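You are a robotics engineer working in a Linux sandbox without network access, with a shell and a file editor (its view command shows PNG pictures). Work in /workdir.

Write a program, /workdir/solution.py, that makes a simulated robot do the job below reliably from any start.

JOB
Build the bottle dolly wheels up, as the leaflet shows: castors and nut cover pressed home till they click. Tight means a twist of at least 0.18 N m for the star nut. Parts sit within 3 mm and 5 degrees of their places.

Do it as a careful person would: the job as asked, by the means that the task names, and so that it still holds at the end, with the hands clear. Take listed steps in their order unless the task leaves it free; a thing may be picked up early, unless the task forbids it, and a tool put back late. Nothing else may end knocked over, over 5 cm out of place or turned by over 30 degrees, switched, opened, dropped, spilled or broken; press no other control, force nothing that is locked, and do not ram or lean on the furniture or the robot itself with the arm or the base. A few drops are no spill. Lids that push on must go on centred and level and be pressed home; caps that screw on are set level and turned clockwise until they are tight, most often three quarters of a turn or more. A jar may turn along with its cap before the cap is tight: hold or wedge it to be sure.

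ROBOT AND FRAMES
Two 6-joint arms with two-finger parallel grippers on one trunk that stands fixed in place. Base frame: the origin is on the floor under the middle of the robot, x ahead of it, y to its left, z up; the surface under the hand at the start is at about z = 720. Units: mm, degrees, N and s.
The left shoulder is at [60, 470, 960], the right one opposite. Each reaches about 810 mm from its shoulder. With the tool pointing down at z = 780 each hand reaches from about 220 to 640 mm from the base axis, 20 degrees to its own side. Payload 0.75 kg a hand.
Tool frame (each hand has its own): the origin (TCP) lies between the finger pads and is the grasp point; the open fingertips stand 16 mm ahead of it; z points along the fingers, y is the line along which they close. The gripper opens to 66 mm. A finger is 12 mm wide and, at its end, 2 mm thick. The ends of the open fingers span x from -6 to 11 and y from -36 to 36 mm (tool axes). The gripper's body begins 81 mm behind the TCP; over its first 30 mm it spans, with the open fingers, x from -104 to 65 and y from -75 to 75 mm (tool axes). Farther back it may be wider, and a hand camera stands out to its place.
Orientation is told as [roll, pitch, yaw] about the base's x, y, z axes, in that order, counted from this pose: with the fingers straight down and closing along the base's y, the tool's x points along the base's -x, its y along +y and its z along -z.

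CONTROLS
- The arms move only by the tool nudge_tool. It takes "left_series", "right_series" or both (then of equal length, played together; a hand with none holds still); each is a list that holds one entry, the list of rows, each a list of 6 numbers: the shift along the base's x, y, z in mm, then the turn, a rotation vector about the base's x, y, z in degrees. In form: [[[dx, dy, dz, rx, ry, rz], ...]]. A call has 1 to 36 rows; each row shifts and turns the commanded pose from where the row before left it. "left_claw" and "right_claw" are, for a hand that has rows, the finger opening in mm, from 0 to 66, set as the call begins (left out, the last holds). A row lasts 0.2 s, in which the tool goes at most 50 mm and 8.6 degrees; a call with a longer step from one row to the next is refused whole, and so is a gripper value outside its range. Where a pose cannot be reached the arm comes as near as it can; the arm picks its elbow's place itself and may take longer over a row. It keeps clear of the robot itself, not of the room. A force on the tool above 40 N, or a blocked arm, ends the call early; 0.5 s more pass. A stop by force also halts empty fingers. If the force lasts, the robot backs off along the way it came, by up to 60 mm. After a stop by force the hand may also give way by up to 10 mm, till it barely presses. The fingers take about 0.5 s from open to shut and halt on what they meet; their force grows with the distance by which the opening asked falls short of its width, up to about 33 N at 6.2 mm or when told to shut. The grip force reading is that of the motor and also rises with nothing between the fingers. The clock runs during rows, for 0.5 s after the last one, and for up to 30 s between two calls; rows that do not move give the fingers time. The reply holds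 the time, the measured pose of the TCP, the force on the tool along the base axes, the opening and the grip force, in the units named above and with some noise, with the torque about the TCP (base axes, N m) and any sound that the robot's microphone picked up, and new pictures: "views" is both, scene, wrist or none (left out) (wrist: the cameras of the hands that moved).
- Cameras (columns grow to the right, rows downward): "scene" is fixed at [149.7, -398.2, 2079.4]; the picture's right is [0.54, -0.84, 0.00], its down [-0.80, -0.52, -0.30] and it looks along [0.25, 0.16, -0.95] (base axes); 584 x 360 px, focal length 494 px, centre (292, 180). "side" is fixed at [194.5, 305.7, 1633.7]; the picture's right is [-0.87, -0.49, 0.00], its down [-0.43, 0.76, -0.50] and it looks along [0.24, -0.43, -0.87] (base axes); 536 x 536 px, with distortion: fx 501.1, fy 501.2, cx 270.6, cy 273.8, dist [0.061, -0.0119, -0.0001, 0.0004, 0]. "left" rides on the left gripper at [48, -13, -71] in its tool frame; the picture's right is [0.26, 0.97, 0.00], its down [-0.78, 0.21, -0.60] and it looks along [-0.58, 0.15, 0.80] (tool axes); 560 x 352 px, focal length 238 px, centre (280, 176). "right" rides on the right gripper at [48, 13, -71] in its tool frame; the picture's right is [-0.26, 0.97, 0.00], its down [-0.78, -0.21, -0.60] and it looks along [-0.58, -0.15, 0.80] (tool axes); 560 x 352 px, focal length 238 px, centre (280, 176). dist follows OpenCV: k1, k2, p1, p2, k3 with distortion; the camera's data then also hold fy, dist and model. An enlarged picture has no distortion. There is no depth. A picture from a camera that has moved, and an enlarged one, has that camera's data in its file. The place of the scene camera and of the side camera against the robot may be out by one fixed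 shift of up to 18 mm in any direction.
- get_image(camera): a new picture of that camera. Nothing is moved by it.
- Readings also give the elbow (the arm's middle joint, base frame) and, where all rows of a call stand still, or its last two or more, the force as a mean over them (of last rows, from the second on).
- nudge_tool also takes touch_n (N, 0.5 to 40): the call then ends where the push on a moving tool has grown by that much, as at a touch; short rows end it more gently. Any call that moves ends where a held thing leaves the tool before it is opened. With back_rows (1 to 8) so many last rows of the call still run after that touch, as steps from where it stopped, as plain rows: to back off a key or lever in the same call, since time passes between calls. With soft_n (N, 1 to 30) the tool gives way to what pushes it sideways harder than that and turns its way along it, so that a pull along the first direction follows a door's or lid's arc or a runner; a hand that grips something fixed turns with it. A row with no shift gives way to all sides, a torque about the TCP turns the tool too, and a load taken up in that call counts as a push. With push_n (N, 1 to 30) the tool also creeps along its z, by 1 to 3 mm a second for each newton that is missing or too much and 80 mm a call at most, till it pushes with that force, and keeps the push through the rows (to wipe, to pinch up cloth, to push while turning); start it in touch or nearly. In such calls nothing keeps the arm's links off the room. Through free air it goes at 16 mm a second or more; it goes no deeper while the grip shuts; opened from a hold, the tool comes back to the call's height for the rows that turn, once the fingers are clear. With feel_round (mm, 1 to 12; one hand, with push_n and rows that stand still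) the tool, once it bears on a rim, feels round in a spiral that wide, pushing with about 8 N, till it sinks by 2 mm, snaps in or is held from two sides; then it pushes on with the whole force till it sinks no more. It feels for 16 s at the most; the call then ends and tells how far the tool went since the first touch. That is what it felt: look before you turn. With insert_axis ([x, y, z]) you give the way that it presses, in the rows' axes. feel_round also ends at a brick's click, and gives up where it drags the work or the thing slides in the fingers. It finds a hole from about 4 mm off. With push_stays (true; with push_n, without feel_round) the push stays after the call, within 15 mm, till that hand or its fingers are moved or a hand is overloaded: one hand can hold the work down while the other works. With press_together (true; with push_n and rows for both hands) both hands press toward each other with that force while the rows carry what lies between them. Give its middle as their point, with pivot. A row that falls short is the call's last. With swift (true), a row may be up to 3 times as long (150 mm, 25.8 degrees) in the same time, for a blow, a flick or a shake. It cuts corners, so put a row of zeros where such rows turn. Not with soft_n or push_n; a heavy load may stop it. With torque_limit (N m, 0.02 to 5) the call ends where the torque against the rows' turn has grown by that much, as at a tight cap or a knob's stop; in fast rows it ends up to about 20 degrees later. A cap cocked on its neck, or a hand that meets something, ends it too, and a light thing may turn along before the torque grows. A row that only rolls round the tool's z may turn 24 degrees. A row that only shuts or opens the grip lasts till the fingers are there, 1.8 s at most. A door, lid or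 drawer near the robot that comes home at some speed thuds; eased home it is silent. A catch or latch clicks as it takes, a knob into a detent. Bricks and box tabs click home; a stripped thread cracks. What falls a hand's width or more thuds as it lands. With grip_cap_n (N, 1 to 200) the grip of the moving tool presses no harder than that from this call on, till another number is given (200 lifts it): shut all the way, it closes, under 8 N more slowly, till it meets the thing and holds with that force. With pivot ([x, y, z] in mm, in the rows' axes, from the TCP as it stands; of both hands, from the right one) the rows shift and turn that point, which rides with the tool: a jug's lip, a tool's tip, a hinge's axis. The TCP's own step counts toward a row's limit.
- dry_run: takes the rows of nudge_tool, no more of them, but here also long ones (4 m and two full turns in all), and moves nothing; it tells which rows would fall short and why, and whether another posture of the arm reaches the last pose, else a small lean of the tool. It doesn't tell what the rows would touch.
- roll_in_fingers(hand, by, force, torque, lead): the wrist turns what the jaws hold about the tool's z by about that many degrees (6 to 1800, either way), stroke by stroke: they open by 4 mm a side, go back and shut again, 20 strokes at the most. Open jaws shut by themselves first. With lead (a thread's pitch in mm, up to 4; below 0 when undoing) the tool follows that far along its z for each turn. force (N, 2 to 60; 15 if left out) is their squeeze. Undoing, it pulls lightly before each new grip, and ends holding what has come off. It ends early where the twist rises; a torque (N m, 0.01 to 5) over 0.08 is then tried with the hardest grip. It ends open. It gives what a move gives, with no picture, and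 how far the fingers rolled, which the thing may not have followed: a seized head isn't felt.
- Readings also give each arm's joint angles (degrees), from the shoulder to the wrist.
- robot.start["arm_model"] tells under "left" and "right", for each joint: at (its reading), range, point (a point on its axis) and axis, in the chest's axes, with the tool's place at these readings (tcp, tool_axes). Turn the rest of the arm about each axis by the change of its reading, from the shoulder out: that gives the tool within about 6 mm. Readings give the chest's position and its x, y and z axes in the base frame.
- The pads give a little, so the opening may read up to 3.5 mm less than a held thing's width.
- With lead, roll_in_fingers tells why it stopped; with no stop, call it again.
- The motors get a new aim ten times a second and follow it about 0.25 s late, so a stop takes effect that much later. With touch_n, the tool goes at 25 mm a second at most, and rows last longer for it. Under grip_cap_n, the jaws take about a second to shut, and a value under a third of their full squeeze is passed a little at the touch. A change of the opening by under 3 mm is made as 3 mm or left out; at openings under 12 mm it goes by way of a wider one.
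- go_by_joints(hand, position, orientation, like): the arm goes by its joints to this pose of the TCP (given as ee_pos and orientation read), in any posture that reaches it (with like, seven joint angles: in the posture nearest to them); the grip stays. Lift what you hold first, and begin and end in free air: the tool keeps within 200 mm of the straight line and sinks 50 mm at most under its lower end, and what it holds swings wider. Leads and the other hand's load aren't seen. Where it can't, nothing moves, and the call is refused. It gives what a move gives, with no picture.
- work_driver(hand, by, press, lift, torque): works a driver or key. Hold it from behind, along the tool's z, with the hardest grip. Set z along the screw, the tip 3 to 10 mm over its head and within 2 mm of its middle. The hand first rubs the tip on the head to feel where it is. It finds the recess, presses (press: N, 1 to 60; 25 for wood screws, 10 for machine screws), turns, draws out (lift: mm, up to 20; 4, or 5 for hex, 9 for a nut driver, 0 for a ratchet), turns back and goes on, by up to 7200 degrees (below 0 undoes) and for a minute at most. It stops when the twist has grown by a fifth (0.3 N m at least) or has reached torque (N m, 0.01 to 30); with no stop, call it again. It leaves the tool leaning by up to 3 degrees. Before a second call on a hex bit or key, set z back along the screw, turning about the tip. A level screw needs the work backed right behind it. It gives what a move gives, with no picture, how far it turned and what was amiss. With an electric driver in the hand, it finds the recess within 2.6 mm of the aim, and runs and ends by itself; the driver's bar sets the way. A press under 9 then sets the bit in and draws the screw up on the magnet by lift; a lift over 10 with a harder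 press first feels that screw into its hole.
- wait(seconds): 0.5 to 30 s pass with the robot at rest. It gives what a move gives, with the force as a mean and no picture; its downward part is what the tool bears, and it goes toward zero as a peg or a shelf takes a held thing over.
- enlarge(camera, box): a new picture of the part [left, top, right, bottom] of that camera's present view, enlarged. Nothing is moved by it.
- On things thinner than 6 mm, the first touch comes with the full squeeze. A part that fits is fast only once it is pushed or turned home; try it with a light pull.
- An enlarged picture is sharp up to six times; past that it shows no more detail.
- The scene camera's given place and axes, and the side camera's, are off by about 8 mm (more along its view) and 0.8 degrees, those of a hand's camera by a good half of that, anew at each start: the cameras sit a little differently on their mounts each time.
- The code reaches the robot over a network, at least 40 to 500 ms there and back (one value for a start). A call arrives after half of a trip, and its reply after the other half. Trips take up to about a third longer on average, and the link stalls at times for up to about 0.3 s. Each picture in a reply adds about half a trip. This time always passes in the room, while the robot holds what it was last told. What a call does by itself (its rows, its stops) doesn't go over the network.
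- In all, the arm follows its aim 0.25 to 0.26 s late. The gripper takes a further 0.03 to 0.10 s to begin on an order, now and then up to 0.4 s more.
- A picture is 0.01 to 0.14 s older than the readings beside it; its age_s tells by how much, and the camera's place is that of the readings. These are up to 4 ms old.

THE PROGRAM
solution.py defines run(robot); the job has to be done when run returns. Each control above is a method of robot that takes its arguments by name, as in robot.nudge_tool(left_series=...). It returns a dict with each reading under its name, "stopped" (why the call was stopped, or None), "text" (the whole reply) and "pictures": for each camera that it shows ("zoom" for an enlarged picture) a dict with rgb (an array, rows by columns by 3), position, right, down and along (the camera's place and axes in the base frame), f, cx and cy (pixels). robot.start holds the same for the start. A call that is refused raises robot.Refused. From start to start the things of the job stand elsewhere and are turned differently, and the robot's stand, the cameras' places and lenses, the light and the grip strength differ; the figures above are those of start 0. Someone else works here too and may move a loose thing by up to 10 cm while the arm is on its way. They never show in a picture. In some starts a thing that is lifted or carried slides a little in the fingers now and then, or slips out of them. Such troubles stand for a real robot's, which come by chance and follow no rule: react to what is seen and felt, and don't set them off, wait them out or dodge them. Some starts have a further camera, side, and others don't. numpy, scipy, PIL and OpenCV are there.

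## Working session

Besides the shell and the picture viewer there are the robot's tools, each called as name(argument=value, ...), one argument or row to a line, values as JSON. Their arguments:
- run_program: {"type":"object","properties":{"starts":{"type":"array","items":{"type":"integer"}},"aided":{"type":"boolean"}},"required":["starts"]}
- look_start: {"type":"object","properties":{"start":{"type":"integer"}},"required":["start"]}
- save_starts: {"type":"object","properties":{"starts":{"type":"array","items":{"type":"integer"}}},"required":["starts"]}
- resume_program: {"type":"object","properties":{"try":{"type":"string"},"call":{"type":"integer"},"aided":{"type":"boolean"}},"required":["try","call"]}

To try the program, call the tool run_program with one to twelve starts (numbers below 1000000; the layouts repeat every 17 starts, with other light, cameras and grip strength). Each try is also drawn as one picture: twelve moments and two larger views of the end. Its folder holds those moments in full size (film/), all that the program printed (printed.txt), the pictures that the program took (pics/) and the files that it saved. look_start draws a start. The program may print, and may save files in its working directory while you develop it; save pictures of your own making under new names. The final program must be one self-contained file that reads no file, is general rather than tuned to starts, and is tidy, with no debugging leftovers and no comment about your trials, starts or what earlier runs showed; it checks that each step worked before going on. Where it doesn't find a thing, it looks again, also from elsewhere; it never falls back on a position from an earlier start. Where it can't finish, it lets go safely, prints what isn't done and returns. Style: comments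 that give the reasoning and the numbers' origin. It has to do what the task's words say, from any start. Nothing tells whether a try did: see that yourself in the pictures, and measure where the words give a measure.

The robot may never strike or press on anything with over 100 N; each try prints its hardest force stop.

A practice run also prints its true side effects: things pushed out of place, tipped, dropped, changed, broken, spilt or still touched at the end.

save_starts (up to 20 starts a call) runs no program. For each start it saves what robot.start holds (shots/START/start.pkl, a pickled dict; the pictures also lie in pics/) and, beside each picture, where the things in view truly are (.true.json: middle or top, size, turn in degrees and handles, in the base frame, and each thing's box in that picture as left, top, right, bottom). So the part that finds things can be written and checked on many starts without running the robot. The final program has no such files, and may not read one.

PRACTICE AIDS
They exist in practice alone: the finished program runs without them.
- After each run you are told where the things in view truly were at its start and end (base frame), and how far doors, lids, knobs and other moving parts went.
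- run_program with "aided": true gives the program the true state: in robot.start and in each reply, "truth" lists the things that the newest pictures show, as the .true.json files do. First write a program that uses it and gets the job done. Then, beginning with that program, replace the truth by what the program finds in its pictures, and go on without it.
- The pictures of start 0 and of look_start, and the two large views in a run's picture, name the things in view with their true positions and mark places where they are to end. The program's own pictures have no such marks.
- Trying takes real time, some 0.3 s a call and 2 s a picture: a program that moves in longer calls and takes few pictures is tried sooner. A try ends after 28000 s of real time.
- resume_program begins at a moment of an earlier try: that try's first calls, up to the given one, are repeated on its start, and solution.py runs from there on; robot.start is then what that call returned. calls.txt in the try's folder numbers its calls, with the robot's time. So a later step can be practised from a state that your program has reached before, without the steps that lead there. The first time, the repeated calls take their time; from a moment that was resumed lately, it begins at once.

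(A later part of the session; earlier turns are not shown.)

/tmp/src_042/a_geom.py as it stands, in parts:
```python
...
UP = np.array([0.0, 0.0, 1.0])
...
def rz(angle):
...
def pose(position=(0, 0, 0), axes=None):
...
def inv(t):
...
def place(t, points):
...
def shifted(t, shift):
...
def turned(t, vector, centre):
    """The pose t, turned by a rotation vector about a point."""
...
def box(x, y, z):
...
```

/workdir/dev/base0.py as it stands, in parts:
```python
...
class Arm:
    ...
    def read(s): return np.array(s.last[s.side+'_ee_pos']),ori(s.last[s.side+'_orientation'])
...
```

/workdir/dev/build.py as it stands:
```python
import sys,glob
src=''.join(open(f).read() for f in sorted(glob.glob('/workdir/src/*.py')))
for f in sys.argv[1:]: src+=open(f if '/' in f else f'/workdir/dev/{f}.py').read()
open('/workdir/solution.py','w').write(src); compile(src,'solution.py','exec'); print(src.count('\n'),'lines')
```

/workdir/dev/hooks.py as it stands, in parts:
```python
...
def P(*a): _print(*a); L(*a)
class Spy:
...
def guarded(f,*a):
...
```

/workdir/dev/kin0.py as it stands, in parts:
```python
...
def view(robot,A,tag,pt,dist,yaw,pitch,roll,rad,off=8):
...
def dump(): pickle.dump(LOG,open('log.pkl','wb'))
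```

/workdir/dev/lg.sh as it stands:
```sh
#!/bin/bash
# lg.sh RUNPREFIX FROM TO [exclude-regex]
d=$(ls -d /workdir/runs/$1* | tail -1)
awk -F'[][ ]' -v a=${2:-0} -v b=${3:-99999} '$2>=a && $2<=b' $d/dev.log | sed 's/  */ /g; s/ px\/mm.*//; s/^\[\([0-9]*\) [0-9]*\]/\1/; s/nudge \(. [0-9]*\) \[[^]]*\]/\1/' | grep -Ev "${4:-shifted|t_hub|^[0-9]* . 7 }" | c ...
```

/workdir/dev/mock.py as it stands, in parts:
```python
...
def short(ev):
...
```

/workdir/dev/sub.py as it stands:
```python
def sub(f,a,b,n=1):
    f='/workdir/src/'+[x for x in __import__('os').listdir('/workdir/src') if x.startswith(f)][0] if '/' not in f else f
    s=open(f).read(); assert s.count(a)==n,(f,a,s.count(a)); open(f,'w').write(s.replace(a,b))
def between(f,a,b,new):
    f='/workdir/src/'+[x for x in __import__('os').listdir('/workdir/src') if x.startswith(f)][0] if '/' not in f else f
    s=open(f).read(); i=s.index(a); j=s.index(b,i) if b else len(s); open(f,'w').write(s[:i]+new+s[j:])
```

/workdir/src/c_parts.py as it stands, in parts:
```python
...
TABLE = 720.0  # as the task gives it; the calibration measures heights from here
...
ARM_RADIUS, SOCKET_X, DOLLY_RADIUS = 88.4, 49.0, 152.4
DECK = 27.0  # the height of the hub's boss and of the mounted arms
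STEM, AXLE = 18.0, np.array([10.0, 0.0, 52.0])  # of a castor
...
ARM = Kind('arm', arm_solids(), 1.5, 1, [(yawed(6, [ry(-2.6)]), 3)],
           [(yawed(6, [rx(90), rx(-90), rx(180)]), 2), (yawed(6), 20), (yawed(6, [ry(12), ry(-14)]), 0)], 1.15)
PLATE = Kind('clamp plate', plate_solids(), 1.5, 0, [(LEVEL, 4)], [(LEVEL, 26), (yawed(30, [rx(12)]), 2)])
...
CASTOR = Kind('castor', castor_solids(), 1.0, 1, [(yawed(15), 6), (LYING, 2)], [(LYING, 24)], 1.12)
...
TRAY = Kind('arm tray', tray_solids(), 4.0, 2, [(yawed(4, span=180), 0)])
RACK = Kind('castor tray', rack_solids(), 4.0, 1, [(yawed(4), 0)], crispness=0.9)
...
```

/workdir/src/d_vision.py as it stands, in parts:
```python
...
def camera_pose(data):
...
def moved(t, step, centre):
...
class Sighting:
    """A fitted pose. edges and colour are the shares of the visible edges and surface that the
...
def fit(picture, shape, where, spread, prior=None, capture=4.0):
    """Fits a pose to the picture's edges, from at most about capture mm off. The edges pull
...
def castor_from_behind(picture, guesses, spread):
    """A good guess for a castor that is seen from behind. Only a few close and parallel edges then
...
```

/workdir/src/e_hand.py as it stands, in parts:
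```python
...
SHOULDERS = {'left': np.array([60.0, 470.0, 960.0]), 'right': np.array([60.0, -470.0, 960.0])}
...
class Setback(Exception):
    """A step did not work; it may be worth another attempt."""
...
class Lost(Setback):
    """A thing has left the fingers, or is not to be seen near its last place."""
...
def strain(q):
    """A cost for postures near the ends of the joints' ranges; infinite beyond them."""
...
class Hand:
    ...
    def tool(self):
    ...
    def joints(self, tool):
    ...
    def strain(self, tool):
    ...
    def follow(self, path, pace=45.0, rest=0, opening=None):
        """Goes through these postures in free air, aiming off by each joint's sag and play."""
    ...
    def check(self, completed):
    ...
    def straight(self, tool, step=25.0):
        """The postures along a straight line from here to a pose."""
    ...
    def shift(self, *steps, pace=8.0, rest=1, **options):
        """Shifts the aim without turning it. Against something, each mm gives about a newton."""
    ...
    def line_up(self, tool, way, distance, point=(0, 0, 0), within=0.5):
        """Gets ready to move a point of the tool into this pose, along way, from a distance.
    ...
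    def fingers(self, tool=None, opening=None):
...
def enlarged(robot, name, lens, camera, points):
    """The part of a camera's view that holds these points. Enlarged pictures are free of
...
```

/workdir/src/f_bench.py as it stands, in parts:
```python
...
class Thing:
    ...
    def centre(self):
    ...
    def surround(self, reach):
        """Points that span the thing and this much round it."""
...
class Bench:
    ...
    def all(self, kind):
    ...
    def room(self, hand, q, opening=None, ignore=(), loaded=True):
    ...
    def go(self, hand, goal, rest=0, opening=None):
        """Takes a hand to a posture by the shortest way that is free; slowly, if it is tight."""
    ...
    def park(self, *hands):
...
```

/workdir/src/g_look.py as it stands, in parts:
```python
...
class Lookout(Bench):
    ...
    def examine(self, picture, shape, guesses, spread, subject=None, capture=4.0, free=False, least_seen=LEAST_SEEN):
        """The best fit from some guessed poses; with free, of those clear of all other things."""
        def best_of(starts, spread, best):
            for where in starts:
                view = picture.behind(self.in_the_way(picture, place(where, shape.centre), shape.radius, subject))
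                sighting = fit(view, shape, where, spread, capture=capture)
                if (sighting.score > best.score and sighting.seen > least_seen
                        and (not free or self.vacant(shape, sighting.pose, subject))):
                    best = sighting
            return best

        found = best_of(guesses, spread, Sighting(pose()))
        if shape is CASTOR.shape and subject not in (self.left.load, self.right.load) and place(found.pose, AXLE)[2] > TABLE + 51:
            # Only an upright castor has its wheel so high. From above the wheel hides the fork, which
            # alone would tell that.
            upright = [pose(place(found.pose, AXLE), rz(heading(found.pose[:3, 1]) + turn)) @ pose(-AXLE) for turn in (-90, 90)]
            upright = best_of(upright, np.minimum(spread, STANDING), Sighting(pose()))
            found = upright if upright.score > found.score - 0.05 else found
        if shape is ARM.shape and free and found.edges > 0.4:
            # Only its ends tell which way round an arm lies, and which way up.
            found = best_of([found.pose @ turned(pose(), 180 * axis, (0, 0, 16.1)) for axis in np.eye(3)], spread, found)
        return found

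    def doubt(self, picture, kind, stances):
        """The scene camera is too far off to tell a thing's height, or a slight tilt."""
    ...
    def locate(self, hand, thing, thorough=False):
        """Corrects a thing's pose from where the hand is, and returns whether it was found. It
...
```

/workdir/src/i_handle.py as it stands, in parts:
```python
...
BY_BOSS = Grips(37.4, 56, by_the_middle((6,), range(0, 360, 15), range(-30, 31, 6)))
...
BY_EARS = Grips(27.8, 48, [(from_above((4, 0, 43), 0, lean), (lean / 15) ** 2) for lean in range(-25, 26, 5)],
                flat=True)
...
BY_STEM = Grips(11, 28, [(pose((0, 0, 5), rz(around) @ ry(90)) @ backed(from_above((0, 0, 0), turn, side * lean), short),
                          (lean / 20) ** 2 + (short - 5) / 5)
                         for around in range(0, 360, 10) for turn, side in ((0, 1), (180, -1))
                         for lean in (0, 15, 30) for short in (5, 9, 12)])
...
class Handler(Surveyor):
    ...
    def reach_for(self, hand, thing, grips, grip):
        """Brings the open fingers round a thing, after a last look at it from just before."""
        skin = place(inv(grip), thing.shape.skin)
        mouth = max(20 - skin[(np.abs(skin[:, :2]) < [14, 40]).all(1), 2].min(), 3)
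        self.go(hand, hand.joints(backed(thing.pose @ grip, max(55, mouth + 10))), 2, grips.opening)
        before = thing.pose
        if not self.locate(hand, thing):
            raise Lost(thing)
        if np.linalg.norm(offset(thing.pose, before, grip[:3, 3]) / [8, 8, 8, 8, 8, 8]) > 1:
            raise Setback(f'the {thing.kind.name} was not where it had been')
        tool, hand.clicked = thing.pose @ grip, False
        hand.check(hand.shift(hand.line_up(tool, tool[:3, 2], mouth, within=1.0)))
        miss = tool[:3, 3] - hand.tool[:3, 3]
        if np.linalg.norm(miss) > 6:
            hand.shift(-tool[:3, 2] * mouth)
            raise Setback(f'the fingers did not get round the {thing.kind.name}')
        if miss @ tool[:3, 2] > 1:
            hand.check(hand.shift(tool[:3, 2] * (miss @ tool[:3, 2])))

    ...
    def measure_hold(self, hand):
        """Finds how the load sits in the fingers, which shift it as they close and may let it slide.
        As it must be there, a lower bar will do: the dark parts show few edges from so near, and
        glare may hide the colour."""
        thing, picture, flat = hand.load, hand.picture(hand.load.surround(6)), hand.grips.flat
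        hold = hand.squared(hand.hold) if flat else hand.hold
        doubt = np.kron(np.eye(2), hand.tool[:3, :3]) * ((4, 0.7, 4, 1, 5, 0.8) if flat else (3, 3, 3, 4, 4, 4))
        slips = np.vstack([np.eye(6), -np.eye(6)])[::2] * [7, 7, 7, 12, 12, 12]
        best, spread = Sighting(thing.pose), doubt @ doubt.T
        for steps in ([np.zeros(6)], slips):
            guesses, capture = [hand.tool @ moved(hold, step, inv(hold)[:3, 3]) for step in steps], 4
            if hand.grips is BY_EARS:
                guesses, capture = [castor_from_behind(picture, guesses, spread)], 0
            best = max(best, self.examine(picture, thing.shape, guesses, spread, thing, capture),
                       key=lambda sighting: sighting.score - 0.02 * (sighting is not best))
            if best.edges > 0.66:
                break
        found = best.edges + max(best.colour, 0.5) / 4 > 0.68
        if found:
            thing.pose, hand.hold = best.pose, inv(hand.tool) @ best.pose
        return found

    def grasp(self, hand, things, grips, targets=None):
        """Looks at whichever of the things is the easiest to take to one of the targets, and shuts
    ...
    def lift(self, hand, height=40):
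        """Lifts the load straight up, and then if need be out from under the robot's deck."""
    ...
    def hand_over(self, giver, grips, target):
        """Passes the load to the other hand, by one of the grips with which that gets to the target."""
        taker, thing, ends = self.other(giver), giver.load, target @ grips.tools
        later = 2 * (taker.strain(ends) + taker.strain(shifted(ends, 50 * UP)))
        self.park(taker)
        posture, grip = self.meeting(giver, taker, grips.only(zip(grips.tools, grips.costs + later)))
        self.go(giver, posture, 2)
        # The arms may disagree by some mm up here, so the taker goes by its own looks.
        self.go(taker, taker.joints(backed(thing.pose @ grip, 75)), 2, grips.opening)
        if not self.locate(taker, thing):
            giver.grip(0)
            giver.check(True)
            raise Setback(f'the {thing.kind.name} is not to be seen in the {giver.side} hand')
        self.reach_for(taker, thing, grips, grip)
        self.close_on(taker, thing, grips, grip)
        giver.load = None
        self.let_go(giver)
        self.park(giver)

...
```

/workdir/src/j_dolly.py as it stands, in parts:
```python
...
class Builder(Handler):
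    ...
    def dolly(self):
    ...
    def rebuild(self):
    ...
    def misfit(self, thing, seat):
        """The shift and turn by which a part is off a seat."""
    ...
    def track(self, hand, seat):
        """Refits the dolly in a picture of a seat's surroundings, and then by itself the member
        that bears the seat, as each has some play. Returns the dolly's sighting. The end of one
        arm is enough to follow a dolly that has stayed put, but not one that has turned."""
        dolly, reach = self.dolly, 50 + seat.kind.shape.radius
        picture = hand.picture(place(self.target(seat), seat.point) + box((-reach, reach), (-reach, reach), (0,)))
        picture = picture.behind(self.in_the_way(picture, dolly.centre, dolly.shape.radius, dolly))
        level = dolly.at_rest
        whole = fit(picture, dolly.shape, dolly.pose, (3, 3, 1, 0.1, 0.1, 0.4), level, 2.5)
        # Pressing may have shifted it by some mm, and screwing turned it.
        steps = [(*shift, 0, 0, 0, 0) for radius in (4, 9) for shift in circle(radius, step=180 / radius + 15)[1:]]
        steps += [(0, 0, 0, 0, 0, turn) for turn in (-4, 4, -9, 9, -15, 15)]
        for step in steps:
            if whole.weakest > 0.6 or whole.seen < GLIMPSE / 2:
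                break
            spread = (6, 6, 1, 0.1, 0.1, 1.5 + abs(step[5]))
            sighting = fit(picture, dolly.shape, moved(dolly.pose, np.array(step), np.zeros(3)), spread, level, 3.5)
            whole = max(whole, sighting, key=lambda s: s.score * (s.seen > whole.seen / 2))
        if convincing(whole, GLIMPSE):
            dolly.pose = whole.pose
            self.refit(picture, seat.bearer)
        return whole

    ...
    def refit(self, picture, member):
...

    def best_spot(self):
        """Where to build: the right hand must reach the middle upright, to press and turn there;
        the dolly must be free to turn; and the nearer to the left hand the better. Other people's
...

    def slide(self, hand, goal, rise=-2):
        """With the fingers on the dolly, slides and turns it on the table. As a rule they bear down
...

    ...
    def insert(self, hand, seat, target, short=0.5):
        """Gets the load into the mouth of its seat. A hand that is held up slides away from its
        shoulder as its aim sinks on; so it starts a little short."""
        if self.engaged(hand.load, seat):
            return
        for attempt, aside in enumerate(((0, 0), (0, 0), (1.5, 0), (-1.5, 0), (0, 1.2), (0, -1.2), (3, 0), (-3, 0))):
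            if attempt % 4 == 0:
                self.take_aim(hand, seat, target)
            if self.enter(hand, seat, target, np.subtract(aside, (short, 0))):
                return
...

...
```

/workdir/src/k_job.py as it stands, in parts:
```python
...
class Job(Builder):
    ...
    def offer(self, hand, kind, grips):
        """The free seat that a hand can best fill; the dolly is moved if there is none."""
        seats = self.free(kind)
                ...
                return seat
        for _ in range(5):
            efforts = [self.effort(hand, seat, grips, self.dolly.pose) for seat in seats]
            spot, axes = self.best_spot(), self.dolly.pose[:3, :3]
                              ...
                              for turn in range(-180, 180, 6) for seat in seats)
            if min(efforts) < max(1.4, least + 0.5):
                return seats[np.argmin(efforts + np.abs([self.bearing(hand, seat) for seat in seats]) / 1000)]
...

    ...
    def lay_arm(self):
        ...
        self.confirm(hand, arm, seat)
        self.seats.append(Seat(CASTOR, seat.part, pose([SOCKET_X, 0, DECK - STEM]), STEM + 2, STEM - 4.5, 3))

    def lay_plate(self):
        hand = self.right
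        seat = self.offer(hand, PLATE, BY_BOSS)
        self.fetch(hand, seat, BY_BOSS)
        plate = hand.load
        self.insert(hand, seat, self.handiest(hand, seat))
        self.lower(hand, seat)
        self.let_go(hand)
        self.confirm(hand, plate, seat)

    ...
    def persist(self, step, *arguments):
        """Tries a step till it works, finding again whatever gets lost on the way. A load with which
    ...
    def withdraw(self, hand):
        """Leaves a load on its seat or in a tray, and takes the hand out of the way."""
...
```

```bash
cd /workdir; W=170 dev/lg.sh 047_start68 630 636 'xxx'; W=170 dev/lg.sh 047_start68 755 760 'xxx'; W=170 dev/lg.sh 047_start97 273 300 'tray|xxx'
```

```text
630 r 4 {'right_claw': 48.0} -> [629.5, -454.8, 826.4] F [-7.9, 1.0, 0.4] M [0.0, -0.04, -0.03] w 48.1 
631 fit#308 castor e0.70 w0.68 c0.63 s1.00 [ 639.3 -475.7 761.4] yaw 156.3 tilt 11.3
632 r 8 -> [632.5, -458.3, 819.0] F [0.1, -0.3, 2.0] M [-0.06, 0.07, 0.01] w 48.1 
632 lined up [ 5.54 -7.22 -51.53 0.08 0.19 -0.21] step [ 6.52 -6.48 -51.5 ]
633 r 8 -> [635.0, -462.2, 764.1] F [-8.2, 0.5, 0.9] M [0.02, 0.06, -0.06] w 48.1 
633 shifted [ 2.13 -3.09 -55.14 0.21 0.61 0.46]
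634 r 8 -> [629.5, -462.7, 800.7] F [6.8, 0.4, -2.2] M [-0.02, -0.1, 0.06] w 48.1 
634 shifted [-5.29 -1.34 36.69 -0.28 0.89 -0.6 ]
634 SETBACK the fingers did not get round the castor
634 > grasp right
635 r 11 {'right_claw': 66.0} -> [512.7, -524.1, 821.4] F [1.6, 0.6, 2.1] M [0.06, 0.03, 0.01] w 65.9 
636 fit#309 castor e0.68 w0.67 c0.84 s1.00 [ 524.9 -561.7 733.9] yaw -107.0 tilt 89.5
755 fit#367 castor e0.74 w0.73 c0.65 s0.80 [ 704.2 -339.7 733.6] yaw -137.2 tilt 89.8
756 r 8 -> [673.3, -317.1, 768.0] F [-7.6, -1.5, 2.1] M [-0.01, 0.03, 0.06] w 27.9 
757 r 8 -> [675.7, -316.5, 768.1] F [-7.0, -2.3, 2.0] M [0.02, 0.03, 0.08] w 27.9 
757 lined up [ 7.57 7.28 -17.07 0.24 -0.26 0.11] step [ 7.41 6.78 -17.33]
758 r 4 -> [688.3, -310.3, 759.0] F [-9.9, -3.5, 8.8] M [-0.09, 0.06, -0.02] w 27.9 
758 shifted [12.7 6.29 -9.11 0.27 -1.01 -0.23]
759 r 4 -> [676.3, -312.0, 759.2] F [8.9, 1.4, -3.0] M [-0.06, -0.04, 0.0] w 27.7 
759 shifted [-12.13 -1.72 0.26 -0.22 1.25 0.16]
759 SETBACK the fingers did not get round the castor
759 > swing_dolly
759 > grasp right
760 r 12 {'right_claw': 66.0} -> [455.5, -99.7, 953.3] F [-1.7, -1.5, -3.0] M [0.09, -0.02, 0.06] w 65.7 
273 fit#141 t_dolly e0.72 w0.65 c0.87 s0.51 [ 385.1 -130.4 746.5] yaw -134.9 tilt 0.1
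273 fit#142 t_hub e0.85 w0.83 c0.81 s0.38 [364. -91.8 746.5] yaw -134.9 tilt 0.0
273 SEATED arm True [ 1.31 -1.11 -2.41 -0.74 -0.97 1.01]
273 STEP add arm 4 170s cpu 3s
273 CHECKPOINT add arm 4 273
273 > grasp left
274 l 9 {'left_claw': 66.0} -> [252.0, 192.6, 827.5] F [1.7, -4.8, -2.0] M [-0.04, -0.1, 0.02] w 65.8 
275 fit#143 arm e0.77 w0.68 c0.99 s0.98 [239.8 237.9 735.4] yaw -106.4 tilt 2.2
276 SETBACK the left hand finds no grip on the arm
276 > bring_nearer left
276 > move left
276 > grasp left
277 l 3 {'left_claw': 66.0} -> [253.2, 194.7, 828.8] F [2.0, -4.5, -1.5] M [0.05, 0.07, 0.06] w 65.8 
278 fit#145 arm e0.78 w0.69 c0.99 s0.97 [239.8 237.8 735.6] yaw -106.4 tilt 2.8
280 l 14 {'left_claw': 48.0} -> [244.0, 252.9, 795.8] F [3.2, -2.5, -1.5] M [0.04, 0.05, -0.03] w 47.9 
281 fit#147 arm e0.77 w0.68 c0.97 s0.72 [240.7 238. 736. ] yaw -106.4 tilt 3.8
282 l 8 -> [238.3, 245.7, 768.5] F [0.3, 0.7, 2.5] M [0.03, 0.04, 0.0] w 47.9 
283 l 8 -> [236.2, 245.2, 770.0] F [-0.1, 0.6, 2.8] M [0.04, 0.1, -0.01] w 47.9 
283 lined up [ -8.42 -8.02 -24.8 -0.2 -0.27 -0.22] step [ -9.33 -7.35 -24.66]
284 l 5 -> [230.9, 238.2, 753.0] F [0.0, -0.2, 3.0] M [0.0, 0.05, -0.01] w 47.9 
284 shifted [ -5.17 -7.34 -17.08 -0.25 -0.23 0.07]
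285 l 5 -> [233.8, 246.1, 772.9] F [1.2, -3.2, -3.5] M [-0.04, -0.07, 0.01] w 47.9 
285 shifted [ 2.71 8.35 19.98 0.37 0.48 -1. ]
285 SETBACK the fingers did not get round the arm
285 > grasp left
286 l 10 {'left_claw': 66.0} -> [248.3, 200.3, 840.3] F [-1.9, 3.1, 0.1] M [-0.08, 0.02, -0.01] w 65.8 
287 fit#148 arm e0.73 w0.60 c0.99 s0.84 [239.9 237.8 735.5] yaw -106.2 tilt 3.0
288 SETBACK the left hand finds no grip on the arm
288 > bring_nearer left
288 > move left
288 > grasp left
289 l 3 {'left_claw': 66.0} -> [248.7, 200.1, 840.0] F [1.1, -1.8, 1.0] M [0.04, 0.05, -0.04] w 65.8 
290 fit#150 arm e0.73 w0.60 c0.99 s0.84 [240.1 237.8 735.5] yaw -106.2 tilt 2.9
292 l 28 {'left_claw': 48.0} -> [245.5, 243.7, 805.3] F [2.0, -2.2, -2.6] M [0.03, 0.01, -0.07] w 47.9 
293 fit#152 arm e0.75 w0.64 c0.99 s0.83 [238.7 237.9 735.4] yaw -106.6 tilt 1.4
294 l 8 -> [241.5, 237.3, 775.9] F [0.2, 0.6, 0.9] M [0.06, 0.01, -0.01] w 47.9 
295 l 8 -> [232.8, 239.3, 769.7] F [-0.2, 0.4, 1.0] M [0.03, -0.01, -0.01] w 47.9 
295 lined up [ -5.52 -4.31 -24.35 0.01 0.44 -0.49] step [ -5.85 -3.37 -24.4 ]
296 l 5 -> [229.2, 235.0, 752.6] F [1.3, -0.4, 2.4] M [0.06, 0.04, -0.01] w 47.9 
296 shifted [ -3.49 -4.49 -17.22 -0.3 -0.21 -0. ]
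297 l 5 -> [228.6, 240.5, 770.9] F [-0.2, -0.9, -3.7] M [-0.06, -0.06, 0.0] w 47.9 
297 shifted [-0.74 5.78 18.44 0.78 0.85 -1.06]
297 SETBACK the fingers did not get round the arm
297 > grasp left
298 l 6 {'left_claw': 66.0} -> [247.2, 249.4, 846.7] F [2.2, -4.0, -2.0] M [-0.03, -0.02, 0.04] w 65.8 
299 fit#153 arm e0.80 w0.73 c0.98 s0.84 [239.5 237.6 735.9] yaw -106.4 tilt 1.7
300 SETBACK the left hand finds no grip on the arm
300 > bring_nearer left
300 > move left
300 > grasp left
```

```bash
cd /workdir; grep -h SETBACK runs/04[67]*/dev.log | sed 's/.*SETBACK //' | sort | uniq -c | sort -rn; W=170 dev/lg.sh 047_start68 300 318 'tray|xxx'
```

```text
     29 the castor would not go onto its seat
     19 the left hand finds no grip on the arm
     16 lost track of the arm
     15 lost track of the castor
     10 the right hand finds no grip on the castor
      8 the hands cannot meet
      7 the castor was not where it had been
      7 no castor can be gripped as it lies
      6 the right hand finds no grip on the nut cover
      6 the nut cover cannot be got at
      3 the fingers did not get round the castor
      2 the left hand finds no grip on the castor
      2 the hub was moved while the hand looked at it
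      2 the fingers did not get round the arm
      2 the fingers did not get hold of the castor
      2 the clamp plate would not go onto its seat
      2 the clamp plate was not where it had been
      2 the castor is not to be seen in the right hand
      2 lost track of the dolly
      1 the right hand was stopped: stopped in row 12 (right hand): the force on the tool passed its limit at 44 N (the readings are from after the stop); the commanded pose is now the measured one
      1 the right hand was stopped: stopped in row 1 (right hand): the held thing left the tool; the commanded pose is now the measured one
      1 the fingers did not get hold of the star nut
      1 the castor does not click
      1 the arm would not go onto its seat
      1 the arm is not to be seen in the fingers
      1 lost track of the hub
300 SETBACK the left hand finds no grip on the arm
300 > bring_nearer left
300 > move left
300 > grasp left
301 l 3 {'left_claw': 66.0} -> [587.9, 197.4, 831.8] F [2.0, -2.6, -0.6] M [-0.06, -0.02, 0.01] w 65.9 
302 fit#139 arm e0.70 w0.66 c0.98 s0.99 [646.9 191.1 736.1] yaw -97.3 tilt 3.7
304 l 12 {'left_claw': 48.0} -> [623.2, 224.5, 804.7] F [-7.3, 3.0, 1.1] M [0.08, -0.04, -0.05] w 47.9 
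305 fit#141 arm e0.76 w0.71 c0.97 s0.75 [647.2 190.7 735.2] yaw -97.4 tilt 4.1
306 l 8 -> [629.4, 217.9, 776.4] F [-7.0, 3.0, 1.1] M [0.07, 0.07, -0.05] w 47.9 
307 l 8 -> [628.3, 214.4, 775.4] F [-7.3, 3.4, 1.0] M [-0.01, 0.02, -0.05] w 47.9 
307 lined up [ 4.51 -5.94 -24.11 -0.22 0.3 0.07] step [ 4.44 -6.66 -23.92]
308 l 5 -> [633.5, 208.9, 750.4] F [-8.0, 2.6, 1.0] M [0.02, 0.06, -0.05] w 47.9 
308 shifted [ 5.06 -5.68 -25. -0.1 0.09 0.16]
309 l 1 {'left_claw': 0.0} -> [633.7, 207.9, 750.9] F [-8.5, 4.1, 2.4] M [-0.02, -0.05, 0.01] w 30.9 
310 TEXT stopped in row 8 (left hand): the held thing left the tool; the commanded pose is now the measured one
310 l 8 -> [631.3, 208.3, 782.7] F [4.3, -1.9, 0.9] M [0.12, 0.06, -0.01] w 0.0 stopped in row 8 (left hand): the held thing left the tool; the commanded pose is now the 
311 l 1 {'left_claw': 46.9} -> [630.8, 208.4, 782.2] F [-2.6, 0.5, 0.3] M [0.01, -0.06, 0.05] w 46.6 
311 SETBACK lost track of the arm
311 > find_again arm
311 > search arm
312 l 20 -> [266.1, 635.4, 1076.6] F [3.3, 1.0, 2.4] M [0.02, -0.07, -0.01] w 46.6 
314 fit#142 arm e0.72 w0.51 c0.99 s0.94 [665.5 193.9 735. ] yaw -103.9 tilt 2.6
314 > grasp left
315 l 27 {'left_claw': 66.0} -> [607.6, 198.5, 839.2] F [-6.9, 3.6, 0.6] M [-0.08, -0.02, 0.04] w 65.7 
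316 fit#143 arm e0.77 w0.70 c0.98 s0.99 [664.2 189.4 735.9] yaw -104.1 tilt 3.6
317 SETBACK the left hand finds no grip on the arm
317 > bring_nearer left
317 > move left
317 > grasp left
318 l 3 {'left_claw': 66.0} -> [608.7, 199.0, 840.8] F [-5.4, 3.6, 1.2] M [-0.02, 0.02, -0.01] w 65.7 
```

```bash
cd /workdir; cat > /tmp/e1.py <<'E'
exec(open('/workdir/dev/sub.py').read())
# 1 crowded dolly
between('j_','    def best_spot(self):','    def slide(','''    def leeway(self, spots):
        """How far the finished dolly would be from the nearest other thing, at each of these spots."""
        return np.min([cKDTree(place(t.pose, t.shape.skin)[:, :2]).query(spots[..., :2])[0]
                       for t in self.things if t not in (self.dolly, self.left.load, self.right.load)], 0) - DOLLY_RADIUS

    def best_spot(self):
        """Where to build: the right hand must reach the middle upright, to press and turn there;
        the dolly must be free to turn; and the nearer to the left hand the better. Other people's
        things may lie beyond the place where the hub was found."""
        spots = box(np.arange(250, 620, 5), np.arange(-220, 150, 5), (TABLE,))
        # The table's edge is not seen, but it is no farther off than the trays' near corners.
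        edge = min(place(t.pose, t.shape.hull)[:, 0].min() for t in self.all(TRAY) + self.all(RACK))
        right, left = (np.linalg.norm((spots - SHOULDERS[side])[:, :2], axis=1) for side in ('right', 'left'))
        front = max(edge - 10, 235) + ARM_RADIUS + SOCKET_X
        shortfalls = [22 - self.leeway(spots), right - 555, front - spots[:, 0], spots[:, 0] - max(self.first_x, front) - 15]
        return spots[np.argmin(left + sum(np.maximum(s, 0) ** 2 for s in shortfalls) / 4)]

''')
sub('k_','''        """The free seat that a hand can best fill; the dolly is moved if there is none."""''',
'''        """The free seat that a hand can best fill. The dolly is moved if there is none, or if it has
        got so near to other things that an arm might come to lie on them."""''')
sub('k_','''        for _ in range(5):
            efforts''','''        for attempt in range(5):
            efforts''')
sub('k_','''            if min(efforts) < max(1.4, least + 0.5):''','''            crowded = kind is ARM and self.leeway(self.dolly.pose[:3, 3]) < min(self.leeway(spot), 10) - 6
            if min(efforts) < max(1.4, least + 0.5) and (attempt or not crowded):''')
# 4
sub('g_','found.score - 0.05 else found','found.score - 0.02 else found')
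# 5
between('i_','        slips = np.vstack([np.eye(6)','        found = best.edges','''        slips = [[np.zeros(6)], np.vstack([np.eye(6), -np.eye(6)])[::2] * [7, 7, 7, 12, 12, 12]]
        if hand.grips is BY_STEM:  # it may also roll between the pads, or droop
            slips.append([np.r_[0, 0, 0, angle * axis] for axis in (hold[:3, 2], np.eye(3)[1])
                          for angle in (20, -20, 35, -35, 50, -50)])
        best, spread = Sighting(thing.pose), doubt @ doubt.T
        for steps in slips:
            guesses, capture = [hand.tool @ moved(hold, step, inv(hold)[:3, 3]) for step in steps], 4
            if hand.grips is BY_EARS:
                guesses, capture = [castor_from_behind(picture, guesses, spread)], 0
            best = max(best, self.examine(picture, thing.shape, guesses, spread, thing, capture),
                       key=lambda sighting: sighting.score - 0.02 * (sighting is not best))
            if best.edges > 0.66 or steps is not slips[0] and best.edges > 0.58:
                break
''')
sub('i_','''            giver.check(True)
            raise Setback(f'the {thing.kind.name} is not to be seen in''','''            giver.check(True)
            self.measure_hold(giver)
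            raise Setback(f'the {thing.kind.name} is not to be seen in''')
# 6
between('i_','        hand.check(hand.shift(hand.line_up(tool, tool[:3, 2], mouth, within=1.0)))','        if np.linalg.norm(miss) > 6:','''        step = hand.line_up(tool, tool[:3, 2], mouth, within=1.0)
        free = hand.force
        hand.check(hand.shift(step))
        miss = tool[:3, 3] - hand.tool[:3, 3]
        if np.linalg.norm(miss) > 4.5 and (free - hand.force) @ tool[:3, 2] < 4:  # only friction held it back
            hand.check(hand.shift(miss))
            miss = tool[:3, 3] - hand.tool[:3, 3]
''')
# 7
sub('j_','''        whole = fit(picture, dolly.shape, dolly.pose, (3, 3, 1, 0.1, 0.1, 0.4), level, 2.5)
        # Pressing may have shifted it by some mm, and screwing turned it.''','''        whole = unmoved = fit(picture, dolly.shape, dolly.pose, (3, 3, 1, 0.1, 0.1, 0.4), level, 2.5)
        # Pressing may have shifted it by some mm, and screwing turned it. Such a fit has to be
        # clearly better, since the arms' grooves look much like their sides.''')
sub('j_','key=lambda s: s.score * (s.seen > whole.seen / 2))','key=lambda s: (s.score + 0.03 * (s is unmoved)) * (s.seen > whole.seen / 2))')
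sub('j_','''    def leeway(''','''    def survey(self, hand):
        """Looks at the whole dolly, and refits each of its members."""
        self.view(hand, self.dolly.centre, 230)
        if not self.locate(hand, self.dolly):
            raise Lost(self.dolly)
        picture = hand.picture(self.dolly.surround(5))
        for member in self.members:
            self.refit(picture, member)
        self.rebuild()

    def leeway(''')
sub('k_','''        seat = self.offer(hand, PLATE, BY_BOSS)
''','''        seat = self.offer(hand, PLATE, BY_BOSS)
        if not hand.load:
            # The plate will hide the hub, which is then known only by the arms. These have shifted on
            # their pegs as the dolly was turned.
            self.park(self.left)
            self.survey(hand)
''')
# 2c
sub('j_','''        """Gets the load into the mouth of its seat. A hand that is held up slides away from its
        shoulder as its aim sinks on; so it starts a little short."""''','''        """Gets the load into the mouth of its seat, trying round the seat's place if need be. A hand
        that is held up slides away from its shoulder as its aim sinks on; so it starts a little short."""''')
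sub('j_','''((0, 0), (0, 0), (1.5, 0), (-1.5, 0), (0, 1.2), (0, -1.2), (3, 0), (-3, 0))):''','''((0, 0), (0, 0), (4, 0), (-4, 0), (0, 3), (0, -3), (7, 0), (-7, 0))):''')
sub('j_','np.subtract(aside, (short, 0))','np.multiply(aside, seat.slack / 10) - (short, 0)')
sub('k_','STEM + 2, STEM - 4.5, 3))','STEM + 2, STEM - 4.5, 6.5))')
E
python3 /tmp/e1.py; grep -n "misfit(part, seat)" src/k_job.py; cat dev/x_keep.py | head -30; cat dev/mockall.sh
```

```text
242:            if not self.sight(hand, seat) or np.linalg.norm(self.misfit(part, seat)[:2]) > 5:
def run(robot):
    b=Job(robot); h=b.right; b.park(h)
    def rows_to(a,bb): return np.round(offset(bb,a,np.zeros(3)),3).tolist()
    S=SHOULDERS['right']
    for az in (-25,0,20,40):
     for z in (745,800,870):
      for lean in (10,26,40):
        for turn in (0,90,135,168):
            R=rz(az)@ry(lean)@rz(turn)@DOWN_AXES
            u=rz(az)@[1,0,0]
            at=lambda r,dz=0: pose([*(S+u*r)[:2],z+dz],R)
            mid=at(300,950-z)
            q0,q1=h.aim,inverse('right',mid)
            P=[forward('right',q0+(q1-q0)*k/3) for k in range(4)]+[at(300,50),at(230)]
            rows=[rows_to(a,c) for a,c in zip(P,P[1:])]+[[*(-4*u),0,0,0]]*30
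            try: r=robot.dry_run(right_series=[rows])
            except robot.Refused as e: L('REF',e); continue
            m=re.search(r'\(row (\d+): ([^;]*); short by ([\d.]+)',r['text'])
            if not m: continue
            lim=230-4*(int(m[1])-5)+float(m[3]); T=at(lim); q=inverse('right',T)
            pts=np.vstack([place(w,s.skin) for s,w in h.fingers(T,66)+h.body(q)[:1]]); 
            deck=ROBOT_DECK.distance(pts,60)
            pts=pts[(pts[:,2]>836)]; d=np.linalg.norm((pts-S)[:,:2],axis=1); k=d.argmin()
            L('CASE',az,z,lean,turn,'lim %.0f deck %.0f'%(lim,deck),'r %.0f z %.0f'%(d[k],pts[k,2]),q.round(),m[2][-14:])
#!/bin/bash
cd /workdir; echo ${@:-0 1 2 3 4 5 6 7 8 9 10 11 12 13 14 15 16} | tr ' ' '\n' | OMP_NUM_THREADS=1 OPENBLAS_NUM_THREADS=1 xargs -P2 -n1 python3 dev/mock.py 2>&1 | sort -n
```

```bash
cd /workdir; cat > /tmp/e2.py <<'E'
exec(open('/workdir/dev/sub.py').read())
sub('k_','np.linalg.norm(self.misfit(part, seat)[:2]) > 5:','np.linalg.norm(self.misfit(part, seat)[:2]) > max(seat.slack, 5):')
E
python3 /tmp/e2.py; mkdir -p data; cat > dev/x_cast.py <<'E'

def _tour(b,h,spots,name):
    out=[]; hold0=h.hold.copy(); k=0
    for yaw in list(range(0,360,30)):
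        for spot in spots[k%len(spots):]+spots:
            T=pose(spot,rz(yaw))@inv(hold0)
            if np.isfinite(h.strain(T)) and b.room(h,h.joints(T))>8:
                out.append((h.joints(T)[5],h.joints(T))); break
        k+=1
    D=[]
    for _,q in sorted(out,key=lambda o:o[0]):
        try: b.go(h,q,1)
        except Lost: break
        except Setback: continue
        data=enlarged(h.robot,h.side,h.lens,h.tool@h.mount,h.load.surround(6))
        h.read(camera_pose(data)@inv(h.given_mount))
        D.append(dict(data=data,cam=h.tool@h.mount,fi=[w for _,w in h.fingers()],tool=h.tool,hold=hold0,meant=h.meant,side=h.side))
    pickle.dump(D,open('/workdir/data/%s_%s.pkl'%(os.getcwd().split('start')[-1],name),'wb'))
    P(name,len(D))
def _collect(robot):
    b=Job(robot); b.persist(b.calibrate,b.right); b.persist(b.take_stock); b.persist(b.site_hub)
    b.persist(b.calibrate,b.left); b.persist(b.search,ARM,5,[(*b.all(TRAY)[0].centre[:2],140)])
    r,l=b.right,b.left; hub=b.dolly.pose[:3,3]
    up=[c for c in b.all(CASTOR) if c.tilt<5]; ly=[c for c in b.all(CASTOR) if c.tilt>45]
    def a():
        if not r.load:
            b.park(l); b.grasp(r,up,BY_EARS)
            r.follow(r.straight(shifted(r.tool,40*UP),8),pace=10,rest=1)
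        _tour(b,r,[hub+[0,-110,35],hub+[-30,-30,62],hub+[40,-130,35]],'r'); b.withdraw(r)
    try: b.persist(a)
    except Setback as e: P('a',e)
    def c():
        if not l.load:
            if not r.load:
                b.park(l); b.grasp(r,ly or [x for x in b.all(CASTOR) if x.tilt>45],BY_STEM); b.lift(r)
            b.hand_over(r,BY_EARS,pose(hub+[0,137,10],rz(90)))
        arms=sorted(b.all(ARM),key=lambda t:abs(t.centre[0]-400))[:2]
        _tour(b,l,[place(t.pose,(s,0,DECK+8)) for t in arms for s in (45,-20)],'l')
    try: b.persist(c)
    except (Setback,IndexError) as e: P('c',e)
def run(robot): guarded(_collect,Spy(robot))
E
python3 dev/build.py hooks x_cast
```

```text
2559 lines
```

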